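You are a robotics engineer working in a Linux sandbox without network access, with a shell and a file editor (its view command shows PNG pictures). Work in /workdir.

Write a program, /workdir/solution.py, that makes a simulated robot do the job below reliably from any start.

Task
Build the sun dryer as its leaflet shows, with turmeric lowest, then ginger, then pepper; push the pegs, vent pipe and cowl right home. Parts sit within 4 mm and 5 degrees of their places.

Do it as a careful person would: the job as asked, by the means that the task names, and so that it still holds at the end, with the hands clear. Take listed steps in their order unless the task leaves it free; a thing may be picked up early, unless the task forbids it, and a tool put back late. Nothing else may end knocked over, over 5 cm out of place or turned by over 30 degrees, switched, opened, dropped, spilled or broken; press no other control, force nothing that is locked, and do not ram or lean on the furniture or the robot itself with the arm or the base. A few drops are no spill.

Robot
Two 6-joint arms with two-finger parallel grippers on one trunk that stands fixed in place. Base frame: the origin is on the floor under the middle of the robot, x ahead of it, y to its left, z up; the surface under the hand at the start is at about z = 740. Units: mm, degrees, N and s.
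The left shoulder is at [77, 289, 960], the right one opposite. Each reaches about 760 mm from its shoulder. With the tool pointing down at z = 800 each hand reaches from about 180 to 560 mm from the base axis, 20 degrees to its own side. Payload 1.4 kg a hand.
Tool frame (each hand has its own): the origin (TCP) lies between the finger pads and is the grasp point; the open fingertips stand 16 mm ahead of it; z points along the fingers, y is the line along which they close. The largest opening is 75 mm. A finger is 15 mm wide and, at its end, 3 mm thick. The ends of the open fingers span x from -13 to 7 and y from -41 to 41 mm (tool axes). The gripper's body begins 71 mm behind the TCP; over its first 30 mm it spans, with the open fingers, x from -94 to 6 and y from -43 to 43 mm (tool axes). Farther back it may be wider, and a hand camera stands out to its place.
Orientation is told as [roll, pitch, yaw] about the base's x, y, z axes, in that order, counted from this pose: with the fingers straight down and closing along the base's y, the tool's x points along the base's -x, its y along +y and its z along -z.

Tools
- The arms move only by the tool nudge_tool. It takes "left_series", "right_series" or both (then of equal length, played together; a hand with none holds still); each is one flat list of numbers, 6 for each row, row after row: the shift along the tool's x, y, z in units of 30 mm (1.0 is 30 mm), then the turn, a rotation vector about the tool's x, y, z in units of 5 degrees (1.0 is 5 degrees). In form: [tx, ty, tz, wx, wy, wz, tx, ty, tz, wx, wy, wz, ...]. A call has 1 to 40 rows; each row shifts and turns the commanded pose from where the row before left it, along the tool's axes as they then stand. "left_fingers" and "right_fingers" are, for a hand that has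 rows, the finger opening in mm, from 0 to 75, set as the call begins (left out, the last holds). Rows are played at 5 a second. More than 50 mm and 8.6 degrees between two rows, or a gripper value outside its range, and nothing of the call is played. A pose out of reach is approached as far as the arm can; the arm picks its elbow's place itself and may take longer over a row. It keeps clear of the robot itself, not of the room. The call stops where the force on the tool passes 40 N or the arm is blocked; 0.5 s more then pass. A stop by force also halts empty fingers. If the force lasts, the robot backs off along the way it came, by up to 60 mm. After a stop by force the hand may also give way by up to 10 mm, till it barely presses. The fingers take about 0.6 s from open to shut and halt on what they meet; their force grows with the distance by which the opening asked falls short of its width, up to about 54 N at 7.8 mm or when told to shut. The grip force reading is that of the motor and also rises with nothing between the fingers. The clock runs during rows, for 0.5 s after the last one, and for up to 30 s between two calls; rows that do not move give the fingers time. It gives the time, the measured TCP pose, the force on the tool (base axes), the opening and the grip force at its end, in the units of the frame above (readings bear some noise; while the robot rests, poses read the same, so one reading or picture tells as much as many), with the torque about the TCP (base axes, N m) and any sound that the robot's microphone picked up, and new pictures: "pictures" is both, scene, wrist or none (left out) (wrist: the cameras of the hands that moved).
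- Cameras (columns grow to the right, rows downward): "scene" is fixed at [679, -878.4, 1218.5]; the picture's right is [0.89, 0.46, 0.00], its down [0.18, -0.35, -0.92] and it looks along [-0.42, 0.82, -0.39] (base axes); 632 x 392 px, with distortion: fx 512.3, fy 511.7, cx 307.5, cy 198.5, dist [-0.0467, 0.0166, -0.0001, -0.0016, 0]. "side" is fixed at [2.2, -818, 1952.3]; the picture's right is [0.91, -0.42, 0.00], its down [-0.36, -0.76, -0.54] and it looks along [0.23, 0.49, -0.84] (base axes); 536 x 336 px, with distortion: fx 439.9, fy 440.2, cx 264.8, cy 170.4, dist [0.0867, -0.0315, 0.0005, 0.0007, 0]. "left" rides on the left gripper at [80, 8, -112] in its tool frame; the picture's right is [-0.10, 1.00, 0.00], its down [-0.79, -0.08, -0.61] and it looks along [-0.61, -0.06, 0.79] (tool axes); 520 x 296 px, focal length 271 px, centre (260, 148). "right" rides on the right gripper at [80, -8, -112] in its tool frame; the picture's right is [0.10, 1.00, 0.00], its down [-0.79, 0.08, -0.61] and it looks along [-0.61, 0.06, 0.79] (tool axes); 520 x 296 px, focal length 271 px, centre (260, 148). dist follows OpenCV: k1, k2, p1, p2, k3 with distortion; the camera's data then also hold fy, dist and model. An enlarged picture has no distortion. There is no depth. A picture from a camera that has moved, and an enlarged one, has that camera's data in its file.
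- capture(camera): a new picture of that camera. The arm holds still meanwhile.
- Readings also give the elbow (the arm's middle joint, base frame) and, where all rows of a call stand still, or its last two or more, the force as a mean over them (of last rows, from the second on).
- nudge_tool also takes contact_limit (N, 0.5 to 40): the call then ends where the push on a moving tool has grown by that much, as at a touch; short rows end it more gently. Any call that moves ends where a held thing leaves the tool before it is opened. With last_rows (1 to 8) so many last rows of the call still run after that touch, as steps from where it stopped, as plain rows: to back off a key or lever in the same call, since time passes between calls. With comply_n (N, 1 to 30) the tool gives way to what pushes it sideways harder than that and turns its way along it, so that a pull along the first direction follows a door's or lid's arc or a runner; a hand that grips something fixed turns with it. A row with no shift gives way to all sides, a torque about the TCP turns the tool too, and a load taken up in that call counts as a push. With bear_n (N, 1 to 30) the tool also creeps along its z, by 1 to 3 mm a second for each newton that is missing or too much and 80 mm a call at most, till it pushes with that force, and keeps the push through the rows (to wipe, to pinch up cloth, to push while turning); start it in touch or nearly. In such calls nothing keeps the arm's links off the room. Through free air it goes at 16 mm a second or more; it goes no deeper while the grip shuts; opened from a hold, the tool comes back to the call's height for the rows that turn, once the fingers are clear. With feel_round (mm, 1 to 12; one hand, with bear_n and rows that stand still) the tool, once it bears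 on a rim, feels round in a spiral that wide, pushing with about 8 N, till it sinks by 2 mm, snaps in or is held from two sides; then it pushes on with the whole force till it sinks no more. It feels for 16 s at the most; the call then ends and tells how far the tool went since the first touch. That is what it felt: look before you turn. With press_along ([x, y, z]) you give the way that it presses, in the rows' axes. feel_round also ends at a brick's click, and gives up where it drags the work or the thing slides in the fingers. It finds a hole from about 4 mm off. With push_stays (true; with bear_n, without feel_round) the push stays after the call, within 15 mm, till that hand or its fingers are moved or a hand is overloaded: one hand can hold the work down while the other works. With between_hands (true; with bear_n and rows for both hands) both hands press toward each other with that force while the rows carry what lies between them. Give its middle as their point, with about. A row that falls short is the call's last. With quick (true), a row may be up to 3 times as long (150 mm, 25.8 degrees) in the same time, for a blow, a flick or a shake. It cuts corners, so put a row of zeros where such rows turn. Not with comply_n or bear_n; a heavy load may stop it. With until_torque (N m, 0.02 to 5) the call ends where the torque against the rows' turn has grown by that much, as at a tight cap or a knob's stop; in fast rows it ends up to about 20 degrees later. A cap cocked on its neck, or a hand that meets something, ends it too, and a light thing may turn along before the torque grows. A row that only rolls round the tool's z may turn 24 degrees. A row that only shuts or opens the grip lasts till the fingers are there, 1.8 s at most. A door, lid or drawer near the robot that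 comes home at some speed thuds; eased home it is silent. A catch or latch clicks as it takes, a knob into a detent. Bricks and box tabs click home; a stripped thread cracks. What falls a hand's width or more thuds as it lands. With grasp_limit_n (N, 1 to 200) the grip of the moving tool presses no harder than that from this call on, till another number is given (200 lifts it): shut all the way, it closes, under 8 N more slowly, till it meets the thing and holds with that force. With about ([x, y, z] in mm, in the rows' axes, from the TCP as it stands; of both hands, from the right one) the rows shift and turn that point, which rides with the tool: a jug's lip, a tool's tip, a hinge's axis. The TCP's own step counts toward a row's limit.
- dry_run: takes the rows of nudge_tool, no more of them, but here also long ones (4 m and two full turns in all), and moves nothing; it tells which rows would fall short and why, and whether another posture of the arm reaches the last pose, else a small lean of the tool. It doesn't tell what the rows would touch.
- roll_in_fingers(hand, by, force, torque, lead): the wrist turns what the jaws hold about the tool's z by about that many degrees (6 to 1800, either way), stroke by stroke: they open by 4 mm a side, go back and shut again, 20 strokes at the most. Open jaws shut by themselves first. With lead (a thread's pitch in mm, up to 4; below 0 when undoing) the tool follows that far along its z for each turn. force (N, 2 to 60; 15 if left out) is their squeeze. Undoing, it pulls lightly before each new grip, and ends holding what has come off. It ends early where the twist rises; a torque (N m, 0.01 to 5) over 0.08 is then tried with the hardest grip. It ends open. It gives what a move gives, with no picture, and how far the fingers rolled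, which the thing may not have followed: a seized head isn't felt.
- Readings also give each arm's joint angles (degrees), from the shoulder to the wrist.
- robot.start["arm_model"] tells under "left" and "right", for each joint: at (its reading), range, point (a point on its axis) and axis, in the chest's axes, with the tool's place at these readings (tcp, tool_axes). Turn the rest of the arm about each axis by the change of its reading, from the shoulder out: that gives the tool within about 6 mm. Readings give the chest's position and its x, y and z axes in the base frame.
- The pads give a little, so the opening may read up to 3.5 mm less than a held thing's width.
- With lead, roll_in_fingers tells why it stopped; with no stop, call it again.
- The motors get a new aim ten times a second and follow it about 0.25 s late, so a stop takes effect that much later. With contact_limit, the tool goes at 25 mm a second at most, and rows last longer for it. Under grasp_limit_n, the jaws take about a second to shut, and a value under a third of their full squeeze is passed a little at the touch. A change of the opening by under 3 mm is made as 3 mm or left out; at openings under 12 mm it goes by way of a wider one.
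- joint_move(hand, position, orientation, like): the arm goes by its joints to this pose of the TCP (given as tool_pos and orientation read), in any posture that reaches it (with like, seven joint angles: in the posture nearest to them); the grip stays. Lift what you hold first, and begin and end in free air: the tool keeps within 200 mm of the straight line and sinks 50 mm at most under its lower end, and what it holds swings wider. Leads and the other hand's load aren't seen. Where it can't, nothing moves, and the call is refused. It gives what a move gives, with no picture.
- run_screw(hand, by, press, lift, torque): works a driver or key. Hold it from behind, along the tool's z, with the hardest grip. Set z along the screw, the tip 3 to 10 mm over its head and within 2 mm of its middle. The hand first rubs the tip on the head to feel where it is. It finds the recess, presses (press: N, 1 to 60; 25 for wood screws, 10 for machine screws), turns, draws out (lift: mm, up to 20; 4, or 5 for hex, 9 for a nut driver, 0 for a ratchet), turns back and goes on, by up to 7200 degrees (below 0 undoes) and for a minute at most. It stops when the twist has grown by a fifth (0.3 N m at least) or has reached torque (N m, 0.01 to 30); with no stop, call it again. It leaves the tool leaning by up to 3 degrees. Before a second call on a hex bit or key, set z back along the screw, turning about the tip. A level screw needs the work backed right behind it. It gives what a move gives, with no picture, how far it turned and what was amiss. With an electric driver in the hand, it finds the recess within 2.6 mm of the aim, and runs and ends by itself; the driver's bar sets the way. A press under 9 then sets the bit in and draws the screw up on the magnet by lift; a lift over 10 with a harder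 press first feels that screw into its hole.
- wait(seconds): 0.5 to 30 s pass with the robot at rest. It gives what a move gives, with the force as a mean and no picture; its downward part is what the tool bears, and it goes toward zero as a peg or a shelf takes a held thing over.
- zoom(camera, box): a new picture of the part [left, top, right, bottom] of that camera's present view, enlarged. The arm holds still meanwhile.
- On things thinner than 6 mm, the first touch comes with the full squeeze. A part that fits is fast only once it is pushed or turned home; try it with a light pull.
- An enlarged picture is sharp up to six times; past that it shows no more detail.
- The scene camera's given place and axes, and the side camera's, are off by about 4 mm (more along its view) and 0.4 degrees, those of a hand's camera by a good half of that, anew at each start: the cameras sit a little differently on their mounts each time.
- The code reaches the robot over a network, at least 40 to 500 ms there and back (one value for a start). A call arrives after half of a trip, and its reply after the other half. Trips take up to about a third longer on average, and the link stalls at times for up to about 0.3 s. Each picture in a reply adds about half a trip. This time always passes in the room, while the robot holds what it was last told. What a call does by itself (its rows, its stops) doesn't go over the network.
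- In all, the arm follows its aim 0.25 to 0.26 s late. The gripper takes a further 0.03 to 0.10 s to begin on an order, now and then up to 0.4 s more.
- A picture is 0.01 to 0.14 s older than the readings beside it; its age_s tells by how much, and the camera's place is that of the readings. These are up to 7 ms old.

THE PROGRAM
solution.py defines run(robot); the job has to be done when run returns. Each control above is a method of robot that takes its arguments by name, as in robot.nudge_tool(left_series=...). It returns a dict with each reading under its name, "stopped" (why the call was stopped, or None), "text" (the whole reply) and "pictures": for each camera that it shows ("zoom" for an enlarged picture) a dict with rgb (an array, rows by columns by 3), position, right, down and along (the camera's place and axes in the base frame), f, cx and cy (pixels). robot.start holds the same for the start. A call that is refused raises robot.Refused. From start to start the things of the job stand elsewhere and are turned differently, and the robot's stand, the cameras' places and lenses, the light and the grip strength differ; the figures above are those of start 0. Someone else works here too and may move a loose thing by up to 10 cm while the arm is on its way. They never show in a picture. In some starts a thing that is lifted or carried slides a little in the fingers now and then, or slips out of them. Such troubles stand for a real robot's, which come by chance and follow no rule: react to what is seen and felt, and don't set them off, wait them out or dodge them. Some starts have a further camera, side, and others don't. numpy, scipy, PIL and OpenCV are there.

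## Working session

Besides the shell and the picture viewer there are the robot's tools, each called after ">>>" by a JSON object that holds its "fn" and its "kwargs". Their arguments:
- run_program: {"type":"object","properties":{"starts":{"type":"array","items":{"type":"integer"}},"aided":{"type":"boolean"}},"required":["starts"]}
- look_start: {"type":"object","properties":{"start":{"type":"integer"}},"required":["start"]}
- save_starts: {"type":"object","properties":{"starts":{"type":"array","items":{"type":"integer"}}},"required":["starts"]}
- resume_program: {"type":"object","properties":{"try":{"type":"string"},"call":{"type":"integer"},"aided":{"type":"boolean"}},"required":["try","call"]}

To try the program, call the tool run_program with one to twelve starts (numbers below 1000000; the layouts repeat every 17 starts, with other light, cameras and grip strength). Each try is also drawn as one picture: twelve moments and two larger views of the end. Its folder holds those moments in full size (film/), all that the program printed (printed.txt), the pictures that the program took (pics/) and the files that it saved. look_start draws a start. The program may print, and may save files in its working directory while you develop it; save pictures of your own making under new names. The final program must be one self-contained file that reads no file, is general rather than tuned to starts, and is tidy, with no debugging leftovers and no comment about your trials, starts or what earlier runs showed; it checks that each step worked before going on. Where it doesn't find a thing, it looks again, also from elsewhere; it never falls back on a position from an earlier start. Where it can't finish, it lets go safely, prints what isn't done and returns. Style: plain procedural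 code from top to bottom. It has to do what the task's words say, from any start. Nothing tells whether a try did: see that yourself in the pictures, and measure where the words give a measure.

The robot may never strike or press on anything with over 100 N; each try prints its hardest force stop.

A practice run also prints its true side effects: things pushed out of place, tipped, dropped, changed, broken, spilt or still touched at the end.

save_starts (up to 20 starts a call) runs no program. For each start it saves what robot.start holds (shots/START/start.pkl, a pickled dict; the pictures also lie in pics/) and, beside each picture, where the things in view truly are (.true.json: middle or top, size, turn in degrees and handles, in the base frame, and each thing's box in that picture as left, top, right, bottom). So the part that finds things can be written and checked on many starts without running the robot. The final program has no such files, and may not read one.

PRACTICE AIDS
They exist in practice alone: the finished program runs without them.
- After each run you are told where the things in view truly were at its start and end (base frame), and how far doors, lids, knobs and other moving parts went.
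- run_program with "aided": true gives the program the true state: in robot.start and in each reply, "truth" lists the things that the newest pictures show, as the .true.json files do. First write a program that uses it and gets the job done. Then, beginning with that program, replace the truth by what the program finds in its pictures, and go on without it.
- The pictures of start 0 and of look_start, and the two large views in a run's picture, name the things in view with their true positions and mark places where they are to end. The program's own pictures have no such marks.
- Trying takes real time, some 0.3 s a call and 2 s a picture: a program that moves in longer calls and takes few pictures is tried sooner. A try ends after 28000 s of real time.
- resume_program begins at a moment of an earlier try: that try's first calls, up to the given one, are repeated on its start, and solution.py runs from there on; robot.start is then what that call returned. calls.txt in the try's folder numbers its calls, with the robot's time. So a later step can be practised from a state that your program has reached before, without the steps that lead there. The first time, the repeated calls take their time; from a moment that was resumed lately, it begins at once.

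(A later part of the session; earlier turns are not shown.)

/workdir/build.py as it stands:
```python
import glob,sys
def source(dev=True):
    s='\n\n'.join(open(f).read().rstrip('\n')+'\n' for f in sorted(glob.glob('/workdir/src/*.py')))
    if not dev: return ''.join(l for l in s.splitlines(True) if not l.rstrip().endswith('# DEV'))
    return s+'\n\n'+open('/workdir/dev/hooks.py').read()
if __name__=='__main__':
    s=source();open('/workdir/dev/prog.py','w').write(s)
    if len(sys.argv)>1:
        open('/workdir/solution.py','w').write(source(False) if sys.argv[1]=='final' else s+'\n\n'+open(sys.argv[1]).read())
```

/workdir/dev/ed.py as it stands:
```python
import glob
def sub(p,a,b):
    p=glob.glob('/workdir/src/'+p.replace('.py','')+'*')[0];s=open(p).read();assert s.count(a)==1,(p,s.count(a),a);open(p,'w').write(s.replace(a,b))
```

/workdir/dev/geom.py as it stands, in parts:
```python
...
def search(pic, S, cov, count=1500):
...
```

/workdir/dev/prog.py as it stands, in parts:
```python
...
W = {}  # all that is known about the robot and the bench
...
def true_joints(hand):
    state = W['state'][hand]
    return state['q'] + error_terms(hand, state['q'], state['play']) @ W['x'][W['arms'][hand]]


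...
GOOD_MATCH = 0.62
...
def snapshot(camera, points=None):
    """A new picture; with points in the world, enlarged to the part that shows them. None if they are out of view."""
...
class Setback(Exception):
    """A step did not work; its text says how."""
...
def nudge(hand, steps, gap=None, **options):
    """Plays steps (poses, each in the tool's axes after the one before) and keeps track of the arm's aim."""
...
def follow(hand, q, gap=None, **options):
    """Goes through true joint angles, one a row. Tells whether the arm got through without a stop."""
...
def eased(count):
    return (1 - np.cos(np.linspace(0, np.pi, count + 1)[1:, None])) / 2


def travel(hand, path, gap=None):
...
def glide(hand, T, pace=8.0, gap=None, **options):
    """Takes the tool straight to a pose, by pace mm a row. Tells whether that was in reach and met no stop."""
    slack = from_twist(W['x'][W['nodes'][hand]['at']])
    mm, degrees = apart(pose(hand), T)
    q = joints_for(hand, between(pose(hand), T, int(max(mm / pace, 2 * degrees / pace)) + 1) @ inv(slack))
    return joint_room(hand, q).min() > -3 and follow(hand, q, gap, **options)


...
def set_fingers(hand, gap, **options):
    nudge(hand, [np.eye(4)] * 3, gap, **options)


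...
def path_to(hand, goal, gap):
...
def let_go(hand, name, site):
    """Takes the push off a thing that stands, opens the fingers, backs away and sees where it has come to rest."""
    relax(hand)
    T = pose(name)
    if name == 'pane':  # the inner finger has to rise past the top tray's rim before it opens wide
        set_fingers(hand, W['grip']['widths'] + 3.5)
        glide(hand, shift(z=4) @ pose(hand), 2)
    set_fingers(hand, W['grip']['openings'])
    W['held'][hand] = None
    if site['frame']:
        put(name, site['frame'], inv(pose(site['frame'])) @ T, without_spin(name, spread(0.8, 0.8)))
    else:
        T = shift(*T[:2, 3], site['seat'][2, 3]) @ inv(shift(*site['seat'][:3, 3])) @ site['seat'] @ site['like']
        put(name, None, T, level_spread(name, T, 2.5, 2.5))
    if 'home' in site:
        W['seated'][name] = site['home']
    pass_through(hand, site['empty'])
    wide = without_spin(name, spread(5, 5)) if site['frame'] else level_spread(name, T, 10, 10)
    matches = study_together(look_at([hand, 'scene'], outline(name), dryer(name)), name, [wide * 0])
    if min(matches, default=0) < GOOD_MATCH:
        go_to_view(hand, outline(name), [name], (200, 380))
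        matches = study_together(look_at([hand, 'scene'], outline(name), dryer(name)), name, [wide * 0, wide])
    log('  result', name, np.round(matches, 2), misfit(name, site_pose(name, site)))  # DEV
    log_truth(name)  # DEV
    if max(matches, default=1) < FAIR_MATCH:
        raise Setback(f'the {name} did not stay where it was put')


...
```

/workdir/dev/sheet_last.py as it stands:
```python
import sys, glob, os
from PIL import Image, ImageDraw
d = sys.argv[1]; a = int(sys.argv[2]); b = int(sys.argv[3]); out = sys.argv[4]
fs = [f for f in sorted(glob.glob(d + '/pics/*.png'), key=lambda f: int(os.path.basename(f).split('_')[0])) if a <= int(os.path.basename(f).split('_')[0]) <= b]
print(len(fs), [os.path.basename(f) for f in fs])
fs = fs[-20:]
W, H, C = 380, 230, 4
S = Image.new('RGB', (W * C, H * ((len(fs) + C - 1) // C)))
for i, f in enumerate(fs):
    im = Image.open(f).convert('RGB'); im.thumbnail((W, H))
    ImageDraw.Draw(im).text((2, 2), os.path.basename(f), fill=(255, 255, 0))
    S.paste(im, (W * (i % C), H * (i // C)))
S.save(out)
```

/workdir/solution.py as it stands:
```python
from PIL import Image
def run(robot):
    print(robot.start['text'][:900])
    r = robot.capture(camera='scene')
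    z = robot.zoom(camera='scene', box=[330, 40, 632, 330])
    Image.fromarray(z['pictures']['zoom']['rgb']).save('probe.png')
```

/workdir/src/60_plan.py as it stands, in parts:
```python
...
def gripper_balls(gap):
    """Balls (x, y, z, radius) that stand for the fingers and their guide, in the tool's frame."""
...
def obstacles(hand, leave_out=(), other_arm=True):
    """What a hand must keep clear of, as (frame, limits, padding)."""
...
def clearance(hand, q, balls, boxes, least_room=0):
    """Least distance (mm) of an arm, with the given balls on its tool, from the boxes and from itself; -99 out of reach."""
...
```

```bash
cd /workdir && grep -n -A26 "  pinch " runs/058_start403/log.txt | grep -v -E "fit |snap " | cut -c1-175 | head -70; grep -n "checkpoint pinch" -A12 runs/058_start403/log.txt | grep -v -E "fit |snap " | cut -c1-175
```

```text
2308:  pinch right 9.56 6.60 251 [ -3.19  15.27  15.28  92.51  97.05 -37.89]
2309-  [600] 828s nudge_tool right n3 0.0mm pos[520.5, -159.3, 952.5] F[3.05, 1.22, 0.52] gap67.0 g0.2 right_fingers=67.1149696904422
2310-  [601] 834s nudge_tool right n25 42.9mm pos[505.9, -162.7, 949.6] F[-6.4, 0.1, -1.7] gap67.0 g0.0 
2311-  leg right 2.07 [  4.17  38.78  66.56  63.82  39.37 -59.33]
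2312-  miss 5.24
2313-  [602] 835s nudge_tool right n3 18.0mm pos[503.3, -163.7, 933.0] F[-3.2, 1.5, 0.7] gap67.0 g0.0 
2314-  miss 1.04
2315-  [603] 835s zoom camera=right box=[151, 0, 410, 147]
2316-  [604] 835s zoom camera=scene box=[305, 117, 410, 183]
2329-  miss 1.62
2330-  [605] 837s nudge_tool right n1 2.9mm pos[503.9, -162.0, 933.9] F[4.8, -0.5, -0.6] gap67.0 g0.0 
2331-  miss 0.47
2332-  [606] 838s nudge_tool right n5 20.7mm pos[503.2, -160.9, 916.5] F[-0.7, -0.3, 1.4] gap67.0 g0.0 contact_limit=14
2333-  miss 0.93
2334-  [607] 839s nudge_tool right n1 1.6mm pos[503.9, -161.9, 915.3] F[-5.2, 0.5, -1.4] gap67.0 g0.2 
--
2575:  pinch right 8.43 5.83 688 [  -2.17  -14.93   17.03 -108.23  110.79   24.34]
2576-  [676] 939s nudge_tool right n3 0.0mm pos[329.8, -102.7, 953.4] F[-0.52, -0.76, -1.36] gap65.0 g0.1 right_fingers=64.85038335284423
2577-  [677] 944s nudge_tool right n26 43.5mm pos[333.3, -115.1, 942.9] F[-0.1, 1.2, 0.0] gap65.0 g0.1 
2578-  leg right 1.85 [ 29.94   3.45 109.8   47.46  73.71 -32.69]
2579-  miss 4.10
2580-  [678] 946s nudge_tool right n3 14.2mm pos[335.5, -114.6, 928.9] F[2.2, 1.8, 0.7] gap65.0 g0.0 
2581-  miss 1.25
2582-  [679] 946s zoom camera=right box=[117, 6, 390, 162]
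2583-  [680] 946s zoom camera=scene box=[229, 115, 334, 180]
2596-  miss 1.40
2597-  [681] 947s nudge_tool right n1 4.0mm pos[334.4, -114.3, 931.7] F[0.2, -0.2, -0.5] gap65.0 g0.1 
2598-  miss 1.59
2599-  [682] 948s nudge_tool right n1 3.2mm pos[334.0, -113.3, 930.6] F[1.1, -0.5, 1.2] gap65.0 g0.1 
2600-  miss 0.43
2601-  [683] 950s nudge_tool right n5 18.7mm pos[333.2, -111.7, 912.9] F[0.9, 0.2, 1.6] gap65.0 g0.0 contact_limit=14
2336:== checkpoint pinch peg 1 call 607 cpu 51 wall 1159
2337-  [608] 845s nudge_tool right n3 0.0mm pos[507.5, -163.1, 915.5] F[-3.65, 1.06, 0.63] gap34.0 g59.9 grasp_limit_n=200 right_fingers=0.0
2338-  [609] 847s nudge_tool right n3 0.0mm pos[507.5, -163.1, 915.5] F[-3.09, 1.5, 0.97] gap34.0 g60.2 grasp_limit_n=200 right_fingers=0.0
2339-  [610] 848s nudge_tool right n3 0.0mm pos[506.4, -162.0, 915.8] F[-1.46, 0.14, 1.8] gap34.7 g18.6 grasp_limit_n=15 right_fingers=0.0
2340-  [611] 849s nudge_tool right n3 0.0mm pos[506.0, -161.8, 915.9] F[-1.94, 0.23, 0.92] gap35.1 g8.5 grasp_limit_n=4 right_fingers=0.0
2341-  [612] 851s nudge_tool right n3 0.0mm pos[505.6, -162.0, 915.7] F[0.52, -0.17, 0.33] gap52.0 g0.1 grasp_limit_n=4 right_fingers=52.0
2342-  [613] 852s nudge_tool right n3 0.0mm pos[505.5, -161.9, 915.6] F[0.8, 0.03, 0.31] gap52.0 g0.0 grasp_limit_n=200 right_fingers=52.0
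2343-  [614] 853s nudge_tool right n3 20.3mm pos[505.0, -162.8, 933.1] F[1.9, -1.0, -0.6] gap52.0 g0.1 
2344-  [615] 855s nudge_tool right n4 24.6mm pos[505.0, -163.2, 956.3] F[0.3, 0.3, -1.1] gap52.0 g0.0 
2345-  [616] 855s zoom camera=right box=[171, 0, 375, 116]
2346-  [617] 855s zoom camera=scene box=[304, 117, 410, 182]
--
2609:== checkpoint pinch peg 2 call 686 cpu 55 wall 1353
2610-  [687] 958s nudge_tool right n3 0.0mm pos[331.6, -113.5, 912.5] F[1.04, -0.41, 3.82] gap32.9 g59.7 grasp_limit_n=200 right_fingers=0.0
2611-  [688] 960s nudge_tool right n3 0.0mm pos[331.6, -113.5, 912.5] F[1.07, -0.31, 4.02] gap32.9 g59.8 grasp_limit_n=200 right_fingers=0.0
2612-  [689] 961s nudge_tool right n3 0.0mm pos[331.9, -113.5, 912.3] F[2.15, -0.23, 3.82] gap33.7 g19.0 grasp_limit_n=15 right_fingers=0.0
2613-  [690] 962s nudge_tool right n3 0.0mm pos[332.8, -113.2, 912.1] F[-1.61, -1.36, 1.38] gap34.0 g7.9 grasp_limit_n=4 right_fingers=0.0
2614-  [691] 964s nudge_tool right n3 0.0mm pos[331.1, -113.4, 910.9] F[1.4, 0.36, 0.06] gap52.0 g0.1 grasp_limit_n=4 right_fingers=52.0
2615-  [692] 965s nudge_tool right n3 0.0mm pos[331.5, -113.6, 911.0] F[0.83, 0.26, -0.59] gap52.0 g0.0 grasp_limit_n=200 right_fingers=52.0
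2616-  [693] 966s nudge_tool right n3 19.6mm pos[333.0, -112.5, 929.9] F[-0.1, 0.2, -2.6] gap52.0 g0.1 
2617-  [694] 968s nudge_tool right n3 23.2mm pos[332.2, -114.4, 952.7] F[0.3, 0.0, -1.8] gap52.0 g0.1 
2618-  [695] 968s zoom camera=right box=[165, 12, 341, 113]
2619-  [696] 968s zoom camera=scene box=[230, 114, 335, 180]
```

```bash
cd /workdir && python3 - <<'EOF'
import re,glob,numpy as np
# first squeeze of each pinch in recent logged runs: force reading, duration, movement
rows=[]
for d in sorted(glob.glob('runs/05[13468]_*')):
    try: L=open(d+'/log.txt').read().split('\n')
    except: continue
    for i,l in enumerate(L):
        if 'checkpoint pinch' in l:
            out=[]
            for m in L[i+1:i+4]:
                f=re.search(r'F\[([^\]]*)\] gap([\d.]+)',m)
                if f: out.append((round(float(np.linalg.norm([float(x) for x in f.group(1).split(',')])),1), float(f.group(2)), 'STOP' if 'stop' in m.lower() else ''))
            rows.append((d[5:],l.split()[3:5],out))
print(len(rows))
for r in rows:
    if max(o[0] for o in r[2])>11 or any(o[2] for o in r[2]): print(r)
print(np.percentile([max(o[0] for o in r[2]) for r in rows],[25,50,75,90,100]))
EOF
```

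```text
67
[2.75 3.2  4.15 5.08 6.4 ]
```

```bash
cd /workdir && grep "== checkpoint" runs/058_start403/log.txt | sed 's/== checkpoint //; s/ cpu.*//' | tr '\n' ';'; echo; grep -E "truth base|TRUTH base" runs/058_start403/log.txt | head -3; python3 - <<'EOF'
import re,numpy as np
for r in ['058_start403','056_start335']:
    print(r); last=''
    for i,l in enumerate(open(f'/workdir/runs/{r}/log.txt')):
        if l.startswith('=='): last=l.strip()[14:34]
        m=re.search(r'F\[([^\]]*)\]',l)
        if m:
            F=np.array([float(x) for x in m.group(1).split(',')])
            if np.linalg.norm(F)>11.5 or 'stop' in l.lower(): print('  ',last,l.strip()[:150])
EOF
python3 - <<'EOF'
L=[l.split() for l in open('/workdir/runs/057_start403/calls.txt') if l.strip()]
t=[float(l[1]) for l in L]
s=''
for i in range(1,700):
    d=t[i]-t[i-1]; k=L[i][3][0]
    s+= (f"[{L[i][0]}]" if int(L[i][0])%25==0 else '') + (f"{d:.1f} " if k=='n' else k)
print(s)
EOF
```

```text
peg 1 call 37;hover peg 1 call 65;side 1 call 77;hover side 1 call 111;side 1 call 127;hover side 1 call 157;side 2 call 171;hover side 2 call 210;side 2 call 223;hover side 2 call 256;back call 274;hover back call 304;turmeric call 326;hover turmeric call 353;ginger call 373;hover ginger call 394;pepper call 416;hover pepper call 438;pane call 462;hover pane call 490;roof call 512;hover roof call 540;peg 1 call 557;hover peg 1 call 582;pinch peg 1 call 607;peg 2 call 617;hover peg 2 call 643;hover peg 2 call 662;pinch peg 2 call 686;pipe call 702;hover pipe call 731;hover pipe call 751;hover pipe call 772;cowl call 792;hover cowl call 818;end call 854;
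058_start403
   pepper call 416 cpu  [428] 616s nudge_tool left n3 0.0mm pos[288.2, 270.2, 758.1] F[-3.45, 2.13, 12.06] gap5.9 g60.2 grasp_limit_n=200 left_fingers=0.0
   hover peg 2 call 643 [648] 895s nudge_tool right n4 14.8mm pos[316.0, -98.9, 911.8] F[-0.9, 1.0, 1.6] gap13.0 g60.3 contact_limit=16 STOPPED stopped in row 4 (right hand):
   hover peg 2 call 643 [649] 897s nudge_tool right n3 10.8mm pos[316.7, -99.3, 911.1] F[-1.9, 1.7, 4.3] gap13.0 g59.5 contact_limit=16 STOPPED stopped in row 3 (right hand):
   hover pipe call 772  [785] 1088s nudge_tool left n4 13.0mm pos[439.1, -106.4, 916.2] F[-0.2, 0.03, 12.16] gap28.1 g59.9
   hover pipe call 772  [786] 1089s nudge_tool left n4 12.8mm pos[438.7, -106.6, 913.6] F[-0.5, 0.19, 16.52] gap28.1 g59.8  || heard: snap
   hover cowl call 818  [832] 1144s nudge_tool left n4 15.9mm pos[429.9, -100.9, 953.0] F[0.8, -1.54, 13.62] gap46.3 g60.2
   hover cowl call 818  [833] 1145s nudge_tool left n4 15.7mm pos[430.0, -100.2, 951.6] F[0.38, -1.07, 16.8] gap46.3 g60.2
   hover cowl call 818  [834] 1147s nudge_tool left n4 15.6mm pos[428.3, -98.7, 948.1] F[1.21, -2.04, 19.4] gap46.3 g60.1  || heard: snap
056_start335
   hover pipe call 860  [873] 1264s nudge_tool left n4 12.7mm pos[436.3, -105.5, 916.8] F[-1.21, 0.68, 13.34] gap28.1 g60.3
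   hover pipe call 860  [874] 1266s nudge_tool left n4 12.6mm pos[434.9, -104.4, 914.6] F[0.57, -1.01, 15.57] gap28.1 g59.9
   hover pipe call 860  [875] 1267s nudge_tool left n4 12.6mm pos[434.0, -104.1, 911.8] F[1.38, -1.28, 19.42] gap28.1 g59.8  || heard: snap
   hover cowl call 908  [921] 1321s nudge_tool left n4 15.4mm pos[425.5, -98.9, 951.7] F[0.28, -0.26, 13.74] gap46.4 g59.5
   hover cowl call 908  [922] 1322s nudge_tool left n4 15.2mm pos[423.6, -98.2, 949.0] F[1.65, -1.77, 16.71] gap46.4 g59.6
   hover cowl call 908  [923] 1324s nudge_tool left n4 15.0mm pos[423.1, -97.8, 947.1] F[2.25, -2.26, 19.31] gap46.4 g59.7  || heard: snap
5.1 3.3 c6.7 c3.3 c3.3 c3.7 c3.3 c6.5 c4.7 c5.9 1.1 6.7 c3.4 c[25]3.4 c3.7 1.1 c3.4 1.0 c6.5 c4.7 c5.9 29.8 8.7 0.9 1.0 cczz3.0 0.8 zz[50]1.6 0.9 1.5 1.2 1.7 zz5.1 1.0 zz2.0 cczz1.8 1.4 zz1.6 1.3 1.4 zz[75]7.1 1.5 4.9 cczz3.1 2.2 0.9 zz1.9 0.9 0.8 1.5 1.1 1.2 1.1 zz3.9 1.3 3.2 1.1 [100]1.9 1.0 zz2.4 0.8 cczz2.1 0.9 0.8 0.9 1.5 0.8 zz1.4 1.5 1.3 1.2 zz1.7 [125]4.8 1.2 3.3 cczz3.2 2.3 1.0 1.9 0.8 cz1.2 1.5 0.9 1.4 1.3 1.9 cz3.8 1.0 5.7 [150]1.0 2.9 1.1 zc2.3 0.9 zc1.4 1.0 0.9 0.9 0.9 0.8 0.9 1.3 0.8 zc1.2 1.5 1.2 1.3 z[175]z3.7 1.1 3.6 2.5 1.2 cccz1.8 3.3 2.2 1.7 cz1.5 1.5 1.0 1.5 0.8 cz4.1 1.2 [200]8.5 1.3 3.2 zc2.2 0.9 0.8 0.9 cczc1.8 0.9 1.6 1.1 zc1.6 1.2 1.3 cz2.5 [225]1.2 8.7 4.7 1.0 1.3 3.9 1.0 cczz3.0 2.5 1.6 zz1.6 1.4 1.3 1.7 cz5.9 1.2 5.1 [250]1.1 zc2.6 0.8 zc1.3 0.9 0.8 0.9 1.1 1.0 1.1 1.2 0.9 zc1.3 1.4 1.3 1.3 zz2.9 [275]1.1 8.3 1.5 4.5 cczz2.8 1.1 2.5 1.2 cz1.6 0.8 1.5 1.1 1.3 1.1 cz4.9 1.1 2.6 [300]zc2.4 0.8 zc1.4 0.8 0.9 1.1 0.9 0.9 0.8 2.5 2.6 2.9 1.1 zc1.8 1.2 1.3 cz5.3 [325]zz5.4 1.5 7.1 cczz2.8 zz1.6 0.8 1.5 1.2 2.5 zz3.7 3.5 3.2 zz2.6 [350]zz1.5 0.9 0.8 0.9 0.9 1.0 1.1 1.0 0.9 1.5 3.0 3.1 0.9 zz1.0 0.9 1.4 1.3 1.7 1.6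 zz[375]1.7 4.1 cczz3.0 zz1.7 1.5 1.3 1.6 zz4.2 zz2.3 zz1.3 0.9 0.9 0.8 [400]0.9 0.8 0.9 0.8 0.9 1.1 1.4 3.1 3.0 1.1 zz1.1 1.4 1.3 1.7 1.6 zz1.6 4.7 cczz[425]1.8 1.1 2.9 1.0 0.9 cz1.5 0.9 0.9 0.8 1.3 2.4 cz4.4 zc2.3 0.9 zc1.4 1.0 0.9 [450]0.9 0.8 0.9 1.4 3.1 3.1 0.8 zc1.7 1.3 1.7 1.6 cz5.1 zz1.9 4.7 cczz3.0 [475]0.8 zz1.6 0.8 0.9 1.5 0.8 2.3 2.2 1.3 1.5 1.0 zz2.2 1.1 zz2.4 0.8 0.9 zz1.3 [500]0.8 0.9 0.8 0.9 1.0 1.1 1.0 0.9 1.1 1.4 3.1 3.0 0.9 zz1.2 1.5 1.2 1.7 1.6 zz8.1 1.0 1.3 [525]4.5 cczz3.1 0.9 cz1.5 0.9 0.9 1.4 1.1 1.2 0.9 cz5.3 1.1 3.3 zc2.3 0.9 [550]zc1.1 1.0 0.9 1.0 0.9 2.5 2.7 2.8 1.1 zc1.4 1.5 1.0 1.5 1.2 1.5 cz1.9 3.4 1.0 3.5 [575]cczz3.0 cz1.6 1.4 1.3 1.7 cz4.4 1.0 3.7 zc2.1 0.9 zc1.2 0.9 1.0 [600]0.9 1.1 1.1 1.9 0.8 zc1.7 1.5 1.2 1.3 cz2.1 3.3 1.0 4.1 cczz3.4 zz1.8 [625]0.9 1.4 1.5 1.6 zz5.0 1.1 3.3 1.0 zz2.3 0.9 zz1.3 1.2 0.9 0.9 1.1 0.9 1.0 zz[650]1.7 1.3 1.4 zz2.1 5.1 2.3 1.0 zz1.1 1.7 0.9 0.9 0.9 6.0 1.3 1.2 1.3 1.4 1.3 1.2 1.5 z[675]z2.2 3.4 3.5 3.2 2.9 cczz3.0 zz1.6 1.5 1.2 1.7 zz3.5 3.3 2.5 zz2.4 [700]z
```

```bash
cd /workdir && grep -n "PLAN pepper" runs/058_start403/log.txt runs/056_start335/log.txt| cut -c1-200; awk '/checkpoint pepper/,/checkpoint hover pepper/' runs/058_start403/log.txt | grep -v -E "fit |snap " | cut -c1-190 | head -40; grep -n "def tray_grasps\|def grasps_for\|GRASPS" src/*.py | head; python3 - <<'EOF'
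import glob,os,json
for f in sorted(glob.glob('/workdir/runs/057_start403/pics/*.json'),key=lambda f:int(os.path.basename(f).split('_')[0])):
    n=int(os.path.basename(f).split('_')[0])
    if 450<n<490: print(os.path.basename(f), end=' ')
EOF
```

```text
runs/058_start403/log.txt:1624:PLAN pepper left 34.42 base [ 42.    45.7   24.39   0.   150.01  -0.  ]
runs/056_start335/log.txt:1867:PLAN pepper left 33.49 base [ 42.    45.7   24.39   0.   150.01  -0.  ]
runs/056_start335/log.txt:2064:PLAN pepper left 17.54 base [ -4.88  45.7   24.96   0.   156.01  -0.  ]
== checkpoint pepper call 416 cpu 41 wall 774
  [417] 603s nudge_tool left n3 0.0mm pos[448.3, 10.7, 862.7] F[3.79, -3.19, 0.01] gap14.9 g0.0 left_fingers=14.6
  [418] 607s nudge_tool left n20 350.7mm pos[282.0, 279.0, 822.4] F[2.3, -0.9, -0.3] gap14.9 g0.1 
  leg left 1.84 [ -4.33  -6.35 149.91  21.36  65.65 -50.34]
  [419] 607s capture camera=scene
  [420] 607s capture camera=left
  [421] 607s zoom camera=left box=[0, 0, 415, 236]
  [422] 607s zoom camera=scene box=[171, 131, 277, 197]
  place pepper [0.94 0.96] (np.float64(0.5941100124713655), np.float64(0.1173081236099607))
    truth pepper in base [-311.87  305.4     8.21] est [-313.88  305.11    7.82] yaw 131.00 est -49.10 tilt 0 [740.0, 758.0] [141.0, 98.0, 18.0]
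  [423] 611s nudge_tool left n10 50.2mm pos[287.2, 269.6, 775.0] F[0.5, 0.5, 1.7] gap14.9 g0.0 
  leg left 2.52 [ -1.62   5.93 153.96   3.92  66.36 -47.77]
  miss 1.11
  [424] 611s capture camera=left
  [425] 611s zoom camera=scene box=[171, 131, 277, 196]
  place pepper [0.93 0.94] (np.float64(0.3491627372641314), np.float64(0.07333514139654042))
  miss 1.19
  [426] 613s nudge_tool left n4 17.4mm pos[286.4, 272.6, 758.1] F[-1.2, -0.5, -0.9] gap14.9 g0.3 contact_limit=14
  miss 1.25
  [427] 614s nudge_tool left n1 2.0mm pos[286.4, 271.3, 757.2] F[-2.3, 2.8, 8.2] gap14.9 g0.0 
  miss 1.12
  before grip [-1.05  0.21 -0.11 -0.11 -0.22  0.47]
  [428] 616s nudge_tool left n3 0.0mm pos[288.2, 270.2, 758.1] F[-3.45, 2.13, 12.06] gap5.9 g60.2 grasp_limit_n=200 left_fingers=0.0
  [429] 617s nudge_tool left n3 17.4mm pos[289.3, 270.7, 774.3] F[0.0, -0.1, -2.8] gap5.9 g60.1 
  [430] 619s nudge_tool left n9 48.3mm pos[329.8, 269.1, 800.9] F[-1.8, 0.1, 0.4] gap5.9 g60.3 
  [431] 619s capture camera=left
  [432] 619s zoom camera=scene box=[184, 117, 289, 182]
  grip pepper [0.95 0.86] slid [-1.38 -0.16  0.65 -0.47  0.2   0.61]
  [433] 624s nudge_tool left n18 329.9mm pos[524.1, 47.7, 899.5] F[-4.1, 3.4, -1.4] gap5.9 g60.1 
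  leg left 2.33 [29.34 46.   59.77 48.23 94.82  8.56]
  [434] 624s zoom camera=scene box=[266, 120, 371, 186]
  [435] 624s capture camera=left
  grip pepper [0.89 0.92] slid [-0.98 -0.08  0.31 -0.49  0.26  0.4 ]
  doubt 0.52 helper False
  [436] 627s nudge_tool left n7 26.2mm pos[523.8, 45.2, 874.5] F[-5.5, 3.1, -1.0] gap5.9 g59.8 
  leg left 2.42 [29.41 45.76 66.15 41.1  94.28  8.73]
  miss 0.81
  [437] 627s zoom camera=scene box=[265, 125, 371, 191]
  [438] 627s capture camera=left
  grip pepper [0.91 0.89] slid [-1.1  -0.07  0.32 -0.61  0.32  0.39]
src/60_plan.py:245:PANEL_GRASPS = grasp_table([(x, 0, 124 - depth, abs(x) / 10 + cost) for x in (-54, -36, -18, 0, 18, 36, 54)
src/60_plan.py:247:GRASPS = {
src/60_plan.py:252:    'back': PANEL_GRASPS, 'pane': PANEL_GRASPS,
src/60_plan.py:263:GRASPS['roof'] = join_grasps(*[dict(GRASPS['roof'], poses=spin @ GRASPS['roof']['poses']) for spin in SPINS[:12]])
src/65_sites.py:126:    starts = {hand: usable_grasps(hand, name, source, GRASPS[KIND[name]], boxes[hand]) for hand in HANDS}
src/65_sites.py:147:    endings = [(hand, usable_grasps(hand, name, target, GRASPS[KIND[name]], boxes[hand]), target)
456_zoom.json 457_zoom.json 460_scene.json 461_left.json 462_zoom.json 463_zoom.json 469_left.json 470_zoom.json 477_left.json 478_zoom.json 480_zoom.json 481_left.json 484_zoom.json 485_left.json 
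```

```bash
cd /workdir && python3 dev/sheet_last.py runs/057_start403 460 478 /tmp/s403.png; sed -n 225,265p src/60_plan.py
```

```text
8 ['460_scene.png', '461_left.png', '462_zoom.png', '463_zoom.png', '469_left.png', '470_zoom.png', '477_left.png', '478_zoom.png']
# ---------------------------------------------------------------- grasps

def grasp_table(points, across, tilts, width, play, bite=10):
    """Tool poses on a thing: the fingers close along its axis `across`, lean about it and reach `bite` past a point.

    Each point comes with a cost; play is the room beside each open finger."""
    poses, costs = [], []
    for (x, y, z, cost), tilt, flip in itertools.product(points, tilts, (0, 180)):
        poses.append(shift(x, y, z) @ turn('z', 90 * (across == 'x')) @ turn('y', tilt) @ turn('z', flip) @ DOWN
                     @ shift(z=bite - 16))
        costs.append(cost + abs(tilt) / 30)
    return dict(poses=np.array(poses), costs=np.array(costs), widths=np.full(len(poses), width),
                openings=np.full(len(poses), width + 2 * play))


def join_grasps(*tables):
    return {key: np.concatenate([table[key] for table in tables]) for key in tables[0]}


SPINS = turn('z', np.arange(0, 360, 15.0))
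PANEL_GRASPS = grasp_table([(x, 0, 124 - depth, abs(x) / 10 + cost) for x in (-54, -36, -18, 0, 18, 36, 54)
                            for depth, cost in ((26, 0), (16, 1.5), (8, 3), (4, 5), (0, 8))], 'y', range(-84, 85, 6), 6, 4)
GRASPS = {
    'side': join_grasps(
        grasp_table([(0, y, z, abs(y) / 8 + (z - 122) / 6) for y in (-8, 0, 8) for z in (122, 134, 146)]
                    + [(0, -40, 113, 8), (0, 40, 113, 8)], 'x', range(-90, 91, 5), 16, 7),
        grasp_table([(0, 0, 140, 8), (0, 0, 146, 10), (-3.5, 0, 142, 16), (3.5, 0, 142, 16)], 'y', range(-80, 81, 5), 36, 7, 6)),
    'back': PANEL_GRASPS, 'pane': PANEL_GRASPS,
    'tray': grasp_table([(x, -45.7, z, abs(x) / 15 + (z - 12) / 2) for x in range(-48, 49, 12) for z in (12, 14)],
                        'y', range(-48, 49, 6), 6.6, 4, 4),
    'roof': grasp_table([(0, 0, z, z - 20) for z in (20, 22, 24)], 'y', range(0, 46, 5), 38, 7, 6),
    'peg': join_grasps(
        grasp_table([(x, 0, z, z + (-10 - x) / 3) for x in (-10, -13) for z in (0, 1.5, 3)], 'y', range(-60, 61, 5), 14, 6, 4.5),
        grasp_table([(x, 0, 0, 14 + x / 3) for x in (10, 15, 20)], 'y', range(-60, 61, 5), 7, 5, 4.5),
        *[grasp_table([(-9, 0, 0, 12)], 'x', (-tilt, tilt), 18, 3.5, -1 - 4.95 * np.cos(np.radians(tilt - 45)))
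          for tilt in range(20, 71, 5)]),  # by the head's two ends, with the fingertips just short of the shaft
    'pipe': grasp_table([(0, 0, z, abs(z - 40) / 4) for z in (24, 34, 40, 45)], 'y', range(0, 181, 5), 29.2, 7, 7),
    'cowl': grasp_table([(0, 0, 17, 0)], 'y', range(0, 66, 5), 48, 7, 8)}
GRASPS['roof'] = join_grasps(*[dict(GRASPS['roof'], poses=spin @ GRASPS['roof']['poses']) for spin in SPINS[:12]])
# The turns that leave a thing as it was.
ALIKE = {'side': SPINS[:1], 'holder': SPINS[:1], 'peg': turn('x', np.arange(0, 360, 90.0)), 'pipe': SPINS, 'cowl': SPINS,
```

View /tmp/s403.png

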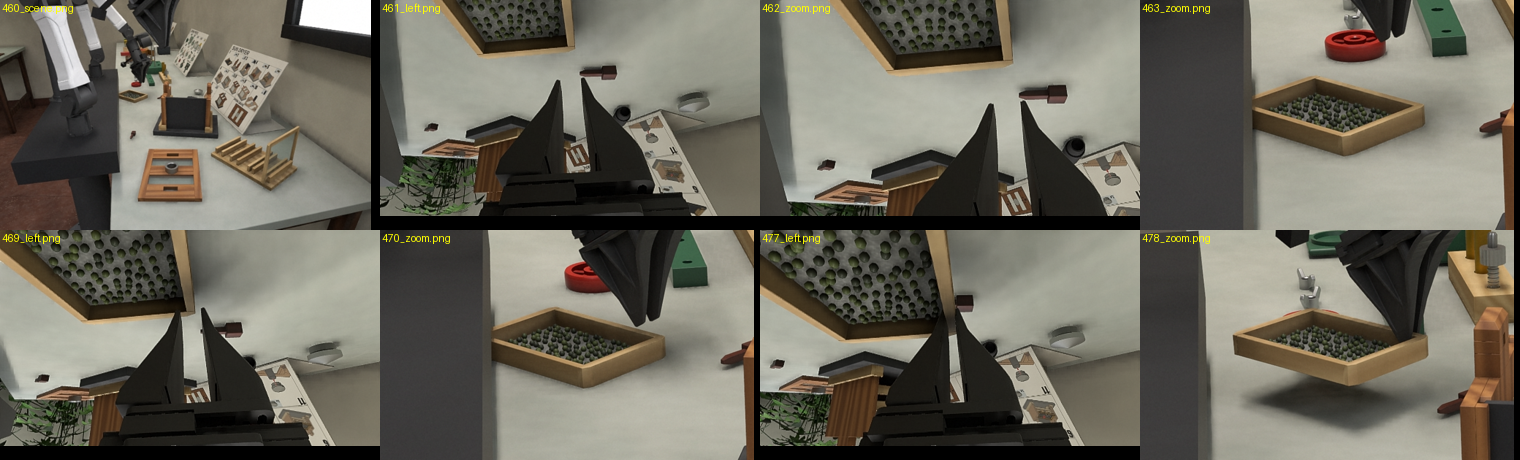

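>>> {"fn": "resume_program", "kwargs": {"try": "057_start403", "call": 436, "aided": true}}

```text
start 403: the program ran to its end; ended at 635 s after 2 calls; force stops 1, the hardest at 40 N; side effects: sd pepper is still touched; picture: runs/062_start403/film.png
truly, at the start (base frame, mm): slate dryer base middle [421.0, -115.0, 760.0], turned -19.0 degrees; dryer side middle [521.0, -330.0, 832.0], turned -63.0 degrees; dryer side middle [543.0, -375.0, 832.0], turned 117.0 degrees; black back panel middle [573.0, -433.0, 814.0], turned 27.0 degrees; turmeric tray middle [201.0, 42.0, 749.0], turned -100.0 degrees; ginger tray middle [396.0, 99.0, 749.0], turned -83.0 degrees; pepper tray middle [225.0, 275.0, 749.0], turned 131.0 degrees; framed front pane middle [595.0, -477.0, 814.0], turned 27.0 degrees; glazed dryer roof middle [305.0, -396.0, 754.0], turned -103.0 degrees; roof peg middle [226.0, -73.0, 747.0], turned 132.0 degrees; roof peg middle [206.0, -151.0, 747.0], turned -110.0 degrees; black vent pipe middle [512.0, 140.0, 754.0], turned 126.0 degrees; vent cowl middle [574.0, 249.0, 754.0], turned 100.0 degrees; sun dryer leaflet middle [686.0, -18.0, 873.0], turned -87.0 degrees; panel holder middle [557.0, -401.0, 756.0], turned -63.0 degrees
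truly, at the end (base frame, mm): slate dryer base middle [421.0, -115.0, 760.0], turned -19.0 degrees; dryer side middle [492.0, -139.0, 840.0], turned 161.0 degrees; dryer side middle [350.0, -91.0, 840.0], turned -19.0 degrees; black back panel middle [403.0, -170.0, 822.0], turned -19.0 degrees; turmeric tray middle [422.0, -115.0, 799.0], turned -19.0 degrees; ginger tray middle [421.0, -114.0, 831.0], turned -19.0 degrees; pepper tray middle [226.0, 274.0, 766.0], turned 131.0 degrees; framed front pane middle [595.0, -477.0, 814.0], turned 27.0 degrees; glazed dryer roof middle [305.0, -396.0, 754.0], turned -103.0 degrees; roof peg middle [368.0, 224.0, 747.0], turned -145.0 degrees; roof peg middle [206.0, -151.0, 747.0], turned -110.0 degrees; black vent pipe middle [512.0, 140.0, 754.0], turned 126.0 degrees; vent cowl middle [574.0, 249.0, 754.0], turned 100.0 degrees; red handwheel middle [260.0, 475.0, 748.0], turned -90.0 degrees; press spindle middle [445.0, 495.0, 785.0], turned -90.0 degrees; press beam middle [350.0, 545.0, 750.0], turned -90.0 degrees
time_s: 634.9
left_tool_pos: [288.1, 271.0, 774.9]
left_orientation: [-3.4, -28.1, -48.1]
left_ft_force: [0.7, -0.2, -2.5]
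left_ft_torque: [0.0, -0.09, 0.04]
left_finger_gap: 5.9
left_finger_force: 51.0
left_joint angles: [-1.9, 6.0, 0.0, 153.8, 3.8, 66.5, -47.4]
left_elbow: [108.0, 301.8, 1223.2]
right_tool_pos: [285.5, -458.1, 1111.6]
right_orientation: [1.7, -29.7, -38.8]
right_ft_force: [-0.9, 0.5, -0.7]
right_ft_torque: [0.01, 0.02, 0.02]
right_finger_gap: 11.2
right_finger_force: 0.0
right_joint angles: [-35.5, -10.2, 0.0, 85.0, 75.5, 89.9, 2.8]
right_elbow: [38.2, -284.1, 1220.2]
left joints allow a turn about the tool's z of: [70.0, -30.0]
chest position: [0.1, -0.0, 959.9]
chest axes: [[1.0, 0.0, 0.0], [0.0, 1.0, 0.0], [0.0, 0.0, 1.0]]
stops so far: 1, the hardest at 40 N
```

```bash
cd /workdir && sed -n 428,441p runs/057_start403/calls.txt | tr '\n' '|'
```

```text
428 628.2 s nudge_tool|429 629.1 s nudge_tool|430 629.2 s capture|431 629.5 s zoom|432 631.0 s nudge_tool|433 631.9 s nudge_tool|434 632.8 s nudge_tool|435 633.6 s nudge_tool|436 634.9 s nudge_tool|437 637.3 s nudge_tool|438 637.5 s capture|439 637.7 s zoom|440 642.1 s nudge_tool|441 642.3 s zoom|
```

```bash
cd /workdir/dev && python3 - <<'EOF'
from ed import sub
sub('70_motion', "def follow(hand, q, gap=None, **options):", "def follow(hand, q, **options):")
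sub('70_motion', "steps[first:first + 40], gap, **options)", "steps[first:first + 40], **options)")
sub('70_motion', "def travel(hand, path, gap=None):", "def travel(hand, path):")
sub('70_motion', "eased(count), gap):", "eased(count)):")
sub('70_motion', "def glide(hand, T, pace=8.0, gap=None, **options):", "def glide(hand, T, pace=8.0, **options):")
sub('70_motion', "follow(hand, q, gap, **options)", "follow(hand, q, **options)")
sub('70_motion', '''def nudge(hand, steps, gap=None, **options):''', '''def nudge(hand, steps, **options):''')
sub('70_motion', '''    if gap is not None:
        options[hand + '_fingers'] = float(gap)
''', '')
sub('70_motion', '''def set_fingers(hand, gap, **options):
    nudge(hand, [np.eye(4)] * 3, gap, **options)
''', '''def set_fingers(hand, gap, **options):
    """Opens or shuts the fingers. A stop by force halts them, so then they are told once more."""
    for _ in range(2):
        if nudge(hand, [np.eye(4)] * 3, **{hand + '_fingers': float(gap)}, **options):
            break
''')
sub('80_skills', '''def go(hand, goal, gap=None):
    """Takes an arm to true joint angles by a clear way. The fingers go to gap first if they have room, else at the end."""
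    if gap is not None:
        sweep = np.vstack([gripper_balls(width) for width in np.linspace(W['state'][hand]['gap'], gap, 5)])
        if clearance(hand, true_joints(hand)[None], sweep, obstacles(hand), -20)[0] > 6:
            set_fingers(hand, gap)
            gap = None
    path = path_to(hand, goal, gap or 0)
    if path is None:
        raise Setback('no clear way was found')
    travel(hand, path)
    if gap is not None:
        set_fingers(hand, gap)
''', '''def try_going(hand, goal, gap=None):
    """Takes an arm to true joint angles and tells whether there was a clear way.

    The fingers go to gap first if they have room, else at the end, so that they never close on what they have just left."""
    change = gap is not None and abs(gap - W['state'][hand]['gap']) > 1.5
    if change:
        sweep = np.vstack([gripper_balls(width) for width in np.linspace(W['state'][hand]['gap'], gap, 5)])
        if clearance(hand, true_joints(hand)[None], sweep, obstacles(hand), -20)[0] > 6:
            set_fingers(hand, gap)
            change = False
    path = path_to(hand, goal, gap if change else 0)
    if path is None:
        return False
    travel(hand, path)
    if change:
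        set_fingers(hand, gap)
    return True


def go(hand, goal, gap=None):
    if not try_going(hand, goal, gap):
        raise Setback('no clear way was found')
''')
sub('80_skills', '''    path = None if view is None else path_to(hand, view, 12)
    if path:
        travel(hand, path, 12)
    return bool(path)
''', '''    return view is not None and try_going(hand, view, 12)
''')
sub('90_job', '''            path = path_to(hand, q, 12)
            if path:
                travel(hand, path, 12)
                pictures.append(snapshot(hand))
''', '''            if try_going(hand, q, 12):
                pictures.append(snapshot(hand))
''')
EOF
cd .. && grep -n -E "glide\(" src/*.py | grep -v "def glide" | sed -E 's/.*(glide\(.*)/\1/' | cut -c1-120; grep -n -E "nudge\(|follow\(|travel\(" src/*.py dev/hooks.py dev/tools.py | cut -c1-150; python3 dev/lint.py; grep -n "def find_path" -A60 src/60_plan.py
```

```text
glide(hand, T, 6):
glide(hand, shift(*offset) @ start, **options) for offset in offsets)
glide(hand, goal, 4, contact_limit=10):
glide(hand, goal, 4, contact_limit=16)
glide(hand, tool_goal(hand, site, (0, 0, -1.5)), 2, contact_limit=12)
glide(hand, shift(z=4) @ pose(hand), 2)
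glide(hand, goal(behind), 3, contact_limit=10):
glide(hand, lower, 4, contact_limit=8):
glide(hand, poses[gaps.argmax()], 6, contact_limit=20)
src/70_motion.py:29:def nudge(hand, steps, **options):
src/70_motion.py:42:def follow(hand, q, **options):
src/70_motion.py:54:    through = all(nudge(hand, steps[first:first + 40], **options) for first in range(0, len(steps), 40))
src/70_motion.py:65:def travel(hand, path):
src/70_motion.py:71:        if not follow(hand, start + (goal - start) * eased(count)):
src/70_motion.py:83:    return joint_room(hand, q).min() > -3 and follow(hand, q, **options)
src/70_motion.py:108:        if nudge(hand, [np.eye(4)] * 3, **{hand + '_fingers': float(gap)}, **options):
src/70_motion.py:118:        nudge(hand, inv(poses[:-1]) @ poses[1:])
src/70_motion.py:131:        return nudge(hand, inv(poses[:-1]) @ poses[1:])
src/80_skills.py:34:    travel(hand, path)
unused top ['run']
2359 lines; longest 138
206:def find_path(hand, start, goal, balls, boxes, upright=None):
207-    """Joint angles of the stops of a clear way, or None. upright is a tool direction that has to stay up."""
208-    rooms = clearance(hand, np.array([start, goal]), balls, boxes, -20)
209-    if joint_room(hand, goal) < -1 or rooms[1] < -3:
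210-        return None
211-    ends = list(zip(tool_at(hand, np.array([start, goal]))[:, :3, 3], rooms))
212-    if leg_is_free(hand, start, goal, ends, balls, boxes, upright, 80 * (np.linalg.norm(ends[0][0] - ends[1][0]) < 80)):
213-        return [start, goal]
214-    first, last = [way_out(hand, q, room, balls, boxes) if room < TRAVEL_ROOM + 3 else [q] for q, room in zip((start, goal), rooms)]
215-    middle = search_way(hand, first[-1], last[-1], balls, boxes, upright)
216-    if middle is None:
217-        return None
218-    stops, path = first[1:] + middle[1:-1] + last[::-1], [start]
219-    while stops:
220-        skip = next((k for k in range(len(stops) - 1, 0, -1) if leg_is_free(hand, path[-1], stops[k], ends, balls, boxes, upright, 0)), 0)
221-        path, stops = path + [stops[skip]], stops[skip + 1:]
222-    return path
223-
224-
225-# ---------------------------------------------------------------- grasps
226-
227-def grasp_table(points, across, tilts, width, play, bite=10):
228-    """Tool poses on a thing: the fingers close along its axis `across`, lean about it and reach `bite` past a point.
229-
230-    Each point comes with a cost; play is the room beside each open finger."""
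231-    poses, costs = [], []
232-    for (x, y, z, cost), tilt, flip in itertools.product(points, tilts, (0, 180)):
233-        poses.append(shift(x, y, z) @ turn('z', 90 * (across == 'x')) @ turn('y', tilt) @ turn('z', flip) @ DOWN
234-                     @ shift(z=bite - 16))
235-        costs.append(cost + abs(tilt) / 30)
236-    return dict(poses=np.array(poses), costs=np.array(costs), widths=np.full(len(poses), width),
237-                openings=np.full(len(poses), width + 2 * play))
238-
239-
240-def join_grasps(*tables):
241-    return {key: np.concatenate([table[key] for table in tables]) for key in tables[0]}
242-
243-
244-SPINS = turn('z', np.arange(0, 360, 15.0))
245-PANEL_GRASPS = grasp_table([(x, 0, 124 - depth, abs(x) / 10 + cost) for x in (-54, -36, -18, 0, 18, 36, 54)
246-                            for depth, cost in ((26, 0), (16, 1.5), (8, 3), (4, 5), (0, 8))], 'y', range(-84, 85, 6), 6, 4)
247-GRASPS = {
248-    'side': join_grasps(
249-        grasp_table([(0, y, z, abs(y) / 8 + (z - 122) / 6) for y in (-8, 0, 8) for z in (122, 134, 146)]
250-                    + [(0, -40, 113, 8), (0, 40, 113, 8)], 'x', range(-90, 91, 5), 16, 7),
251-        grasp_table([(0, 0, 140, 8), (0, 0, 146, 10), (-3.5, 0, 142, 16), (3.5, 0, 142, 16)], 'y', range(-80, 81, 5), 36, 7, 6)),
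252-    'back': PANEL_GRASPS, 'pane': PANEL_GRASPS,
253-    'tray': grasp_table([(x, -45.7, z, abs(x) / 15 + (z - 12) / 2) for x in range(-48, 49, 12) for z in (12, 14)],
254-                        'y', range(-48, 49, 6), 6.6, 4, 4),
255-    'roof': grasp_table([(0, 0, z, z - 20) for z in (20, 22, 24)], 'y', range(0, 46, 5), 38, 7, 6),
256-    'peg': join_grasps(
257-        grasp_table([(x, 0, z, z + (-10 - x) / 3) for x in (-10, -13) for z in (0, 1.5, 3)], 'y', range(-60, 61, 5), 14, 6, 4.5),
258-        grasp_table([(x, 0, 0, 14 + x / 3) for x in (10, 15, 20)], 'y', range(-60, 61, 5), 7, 5, 4.5),
259-        *[grasp_table([(-9, 0, 0, 12)], 'x', (-tilt, tilt), 18, 3.5, -1 - 4.95 * np.cos(np.radians(tilt - 45)))
260-          for tilt in range(20, 71, 5)]),  # by the head's two ends, with the fingertips just short of the shaft
261-    'pipe': grasp_table([(0, 0, z, abs(z - 40) / 4) for z in (24, 34, 40, 45)], 'y', range(0, 181, 5), 29.2, 7, 7),
262-    'cowl': grasp_table([(0, 0, 17, 0)], 'y', range(0, 66, 5), 48, 7, 8)}
263-GRASPS['roof'] = join_grasps(*[dict(GRASPS['roof'], poses=spin @ GRASPS['roof']['poses']) for spin in SPINS[:12]])
264-# The turns that leave a thing as it was.
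265-ALIKE = {'side': SPINS[:1], 'holder': SPINS[:1], 'peg': turn('x', np.arange(0, 360, 90.0)), 'pipe': SPINS, 'cowl': SPINS,
266-         **dict.fromkeys(('base', 'back', 'pane', 'tray', 'roof'), SPINS[::12])}
```

```bash
cd /workdir && python3 build.py dev/empty.py && grep -c "if min(matches, default=0) < GOOD_MATCH:" solution.py && sed -i 's/    if min(matches, default=0) < GOOD_MATCH:/    if True:/' solution.py && grep -n "if True:" -A2 solution.py
```

```text
1
2031:    if True:
2032-        go_to_view(hand, outline(name), [name], (200, 380))
2033-        matches = study_together(look_at([hand, 'scene'], outline(name), dryer(name)), name, [wide * 0, wide])
```

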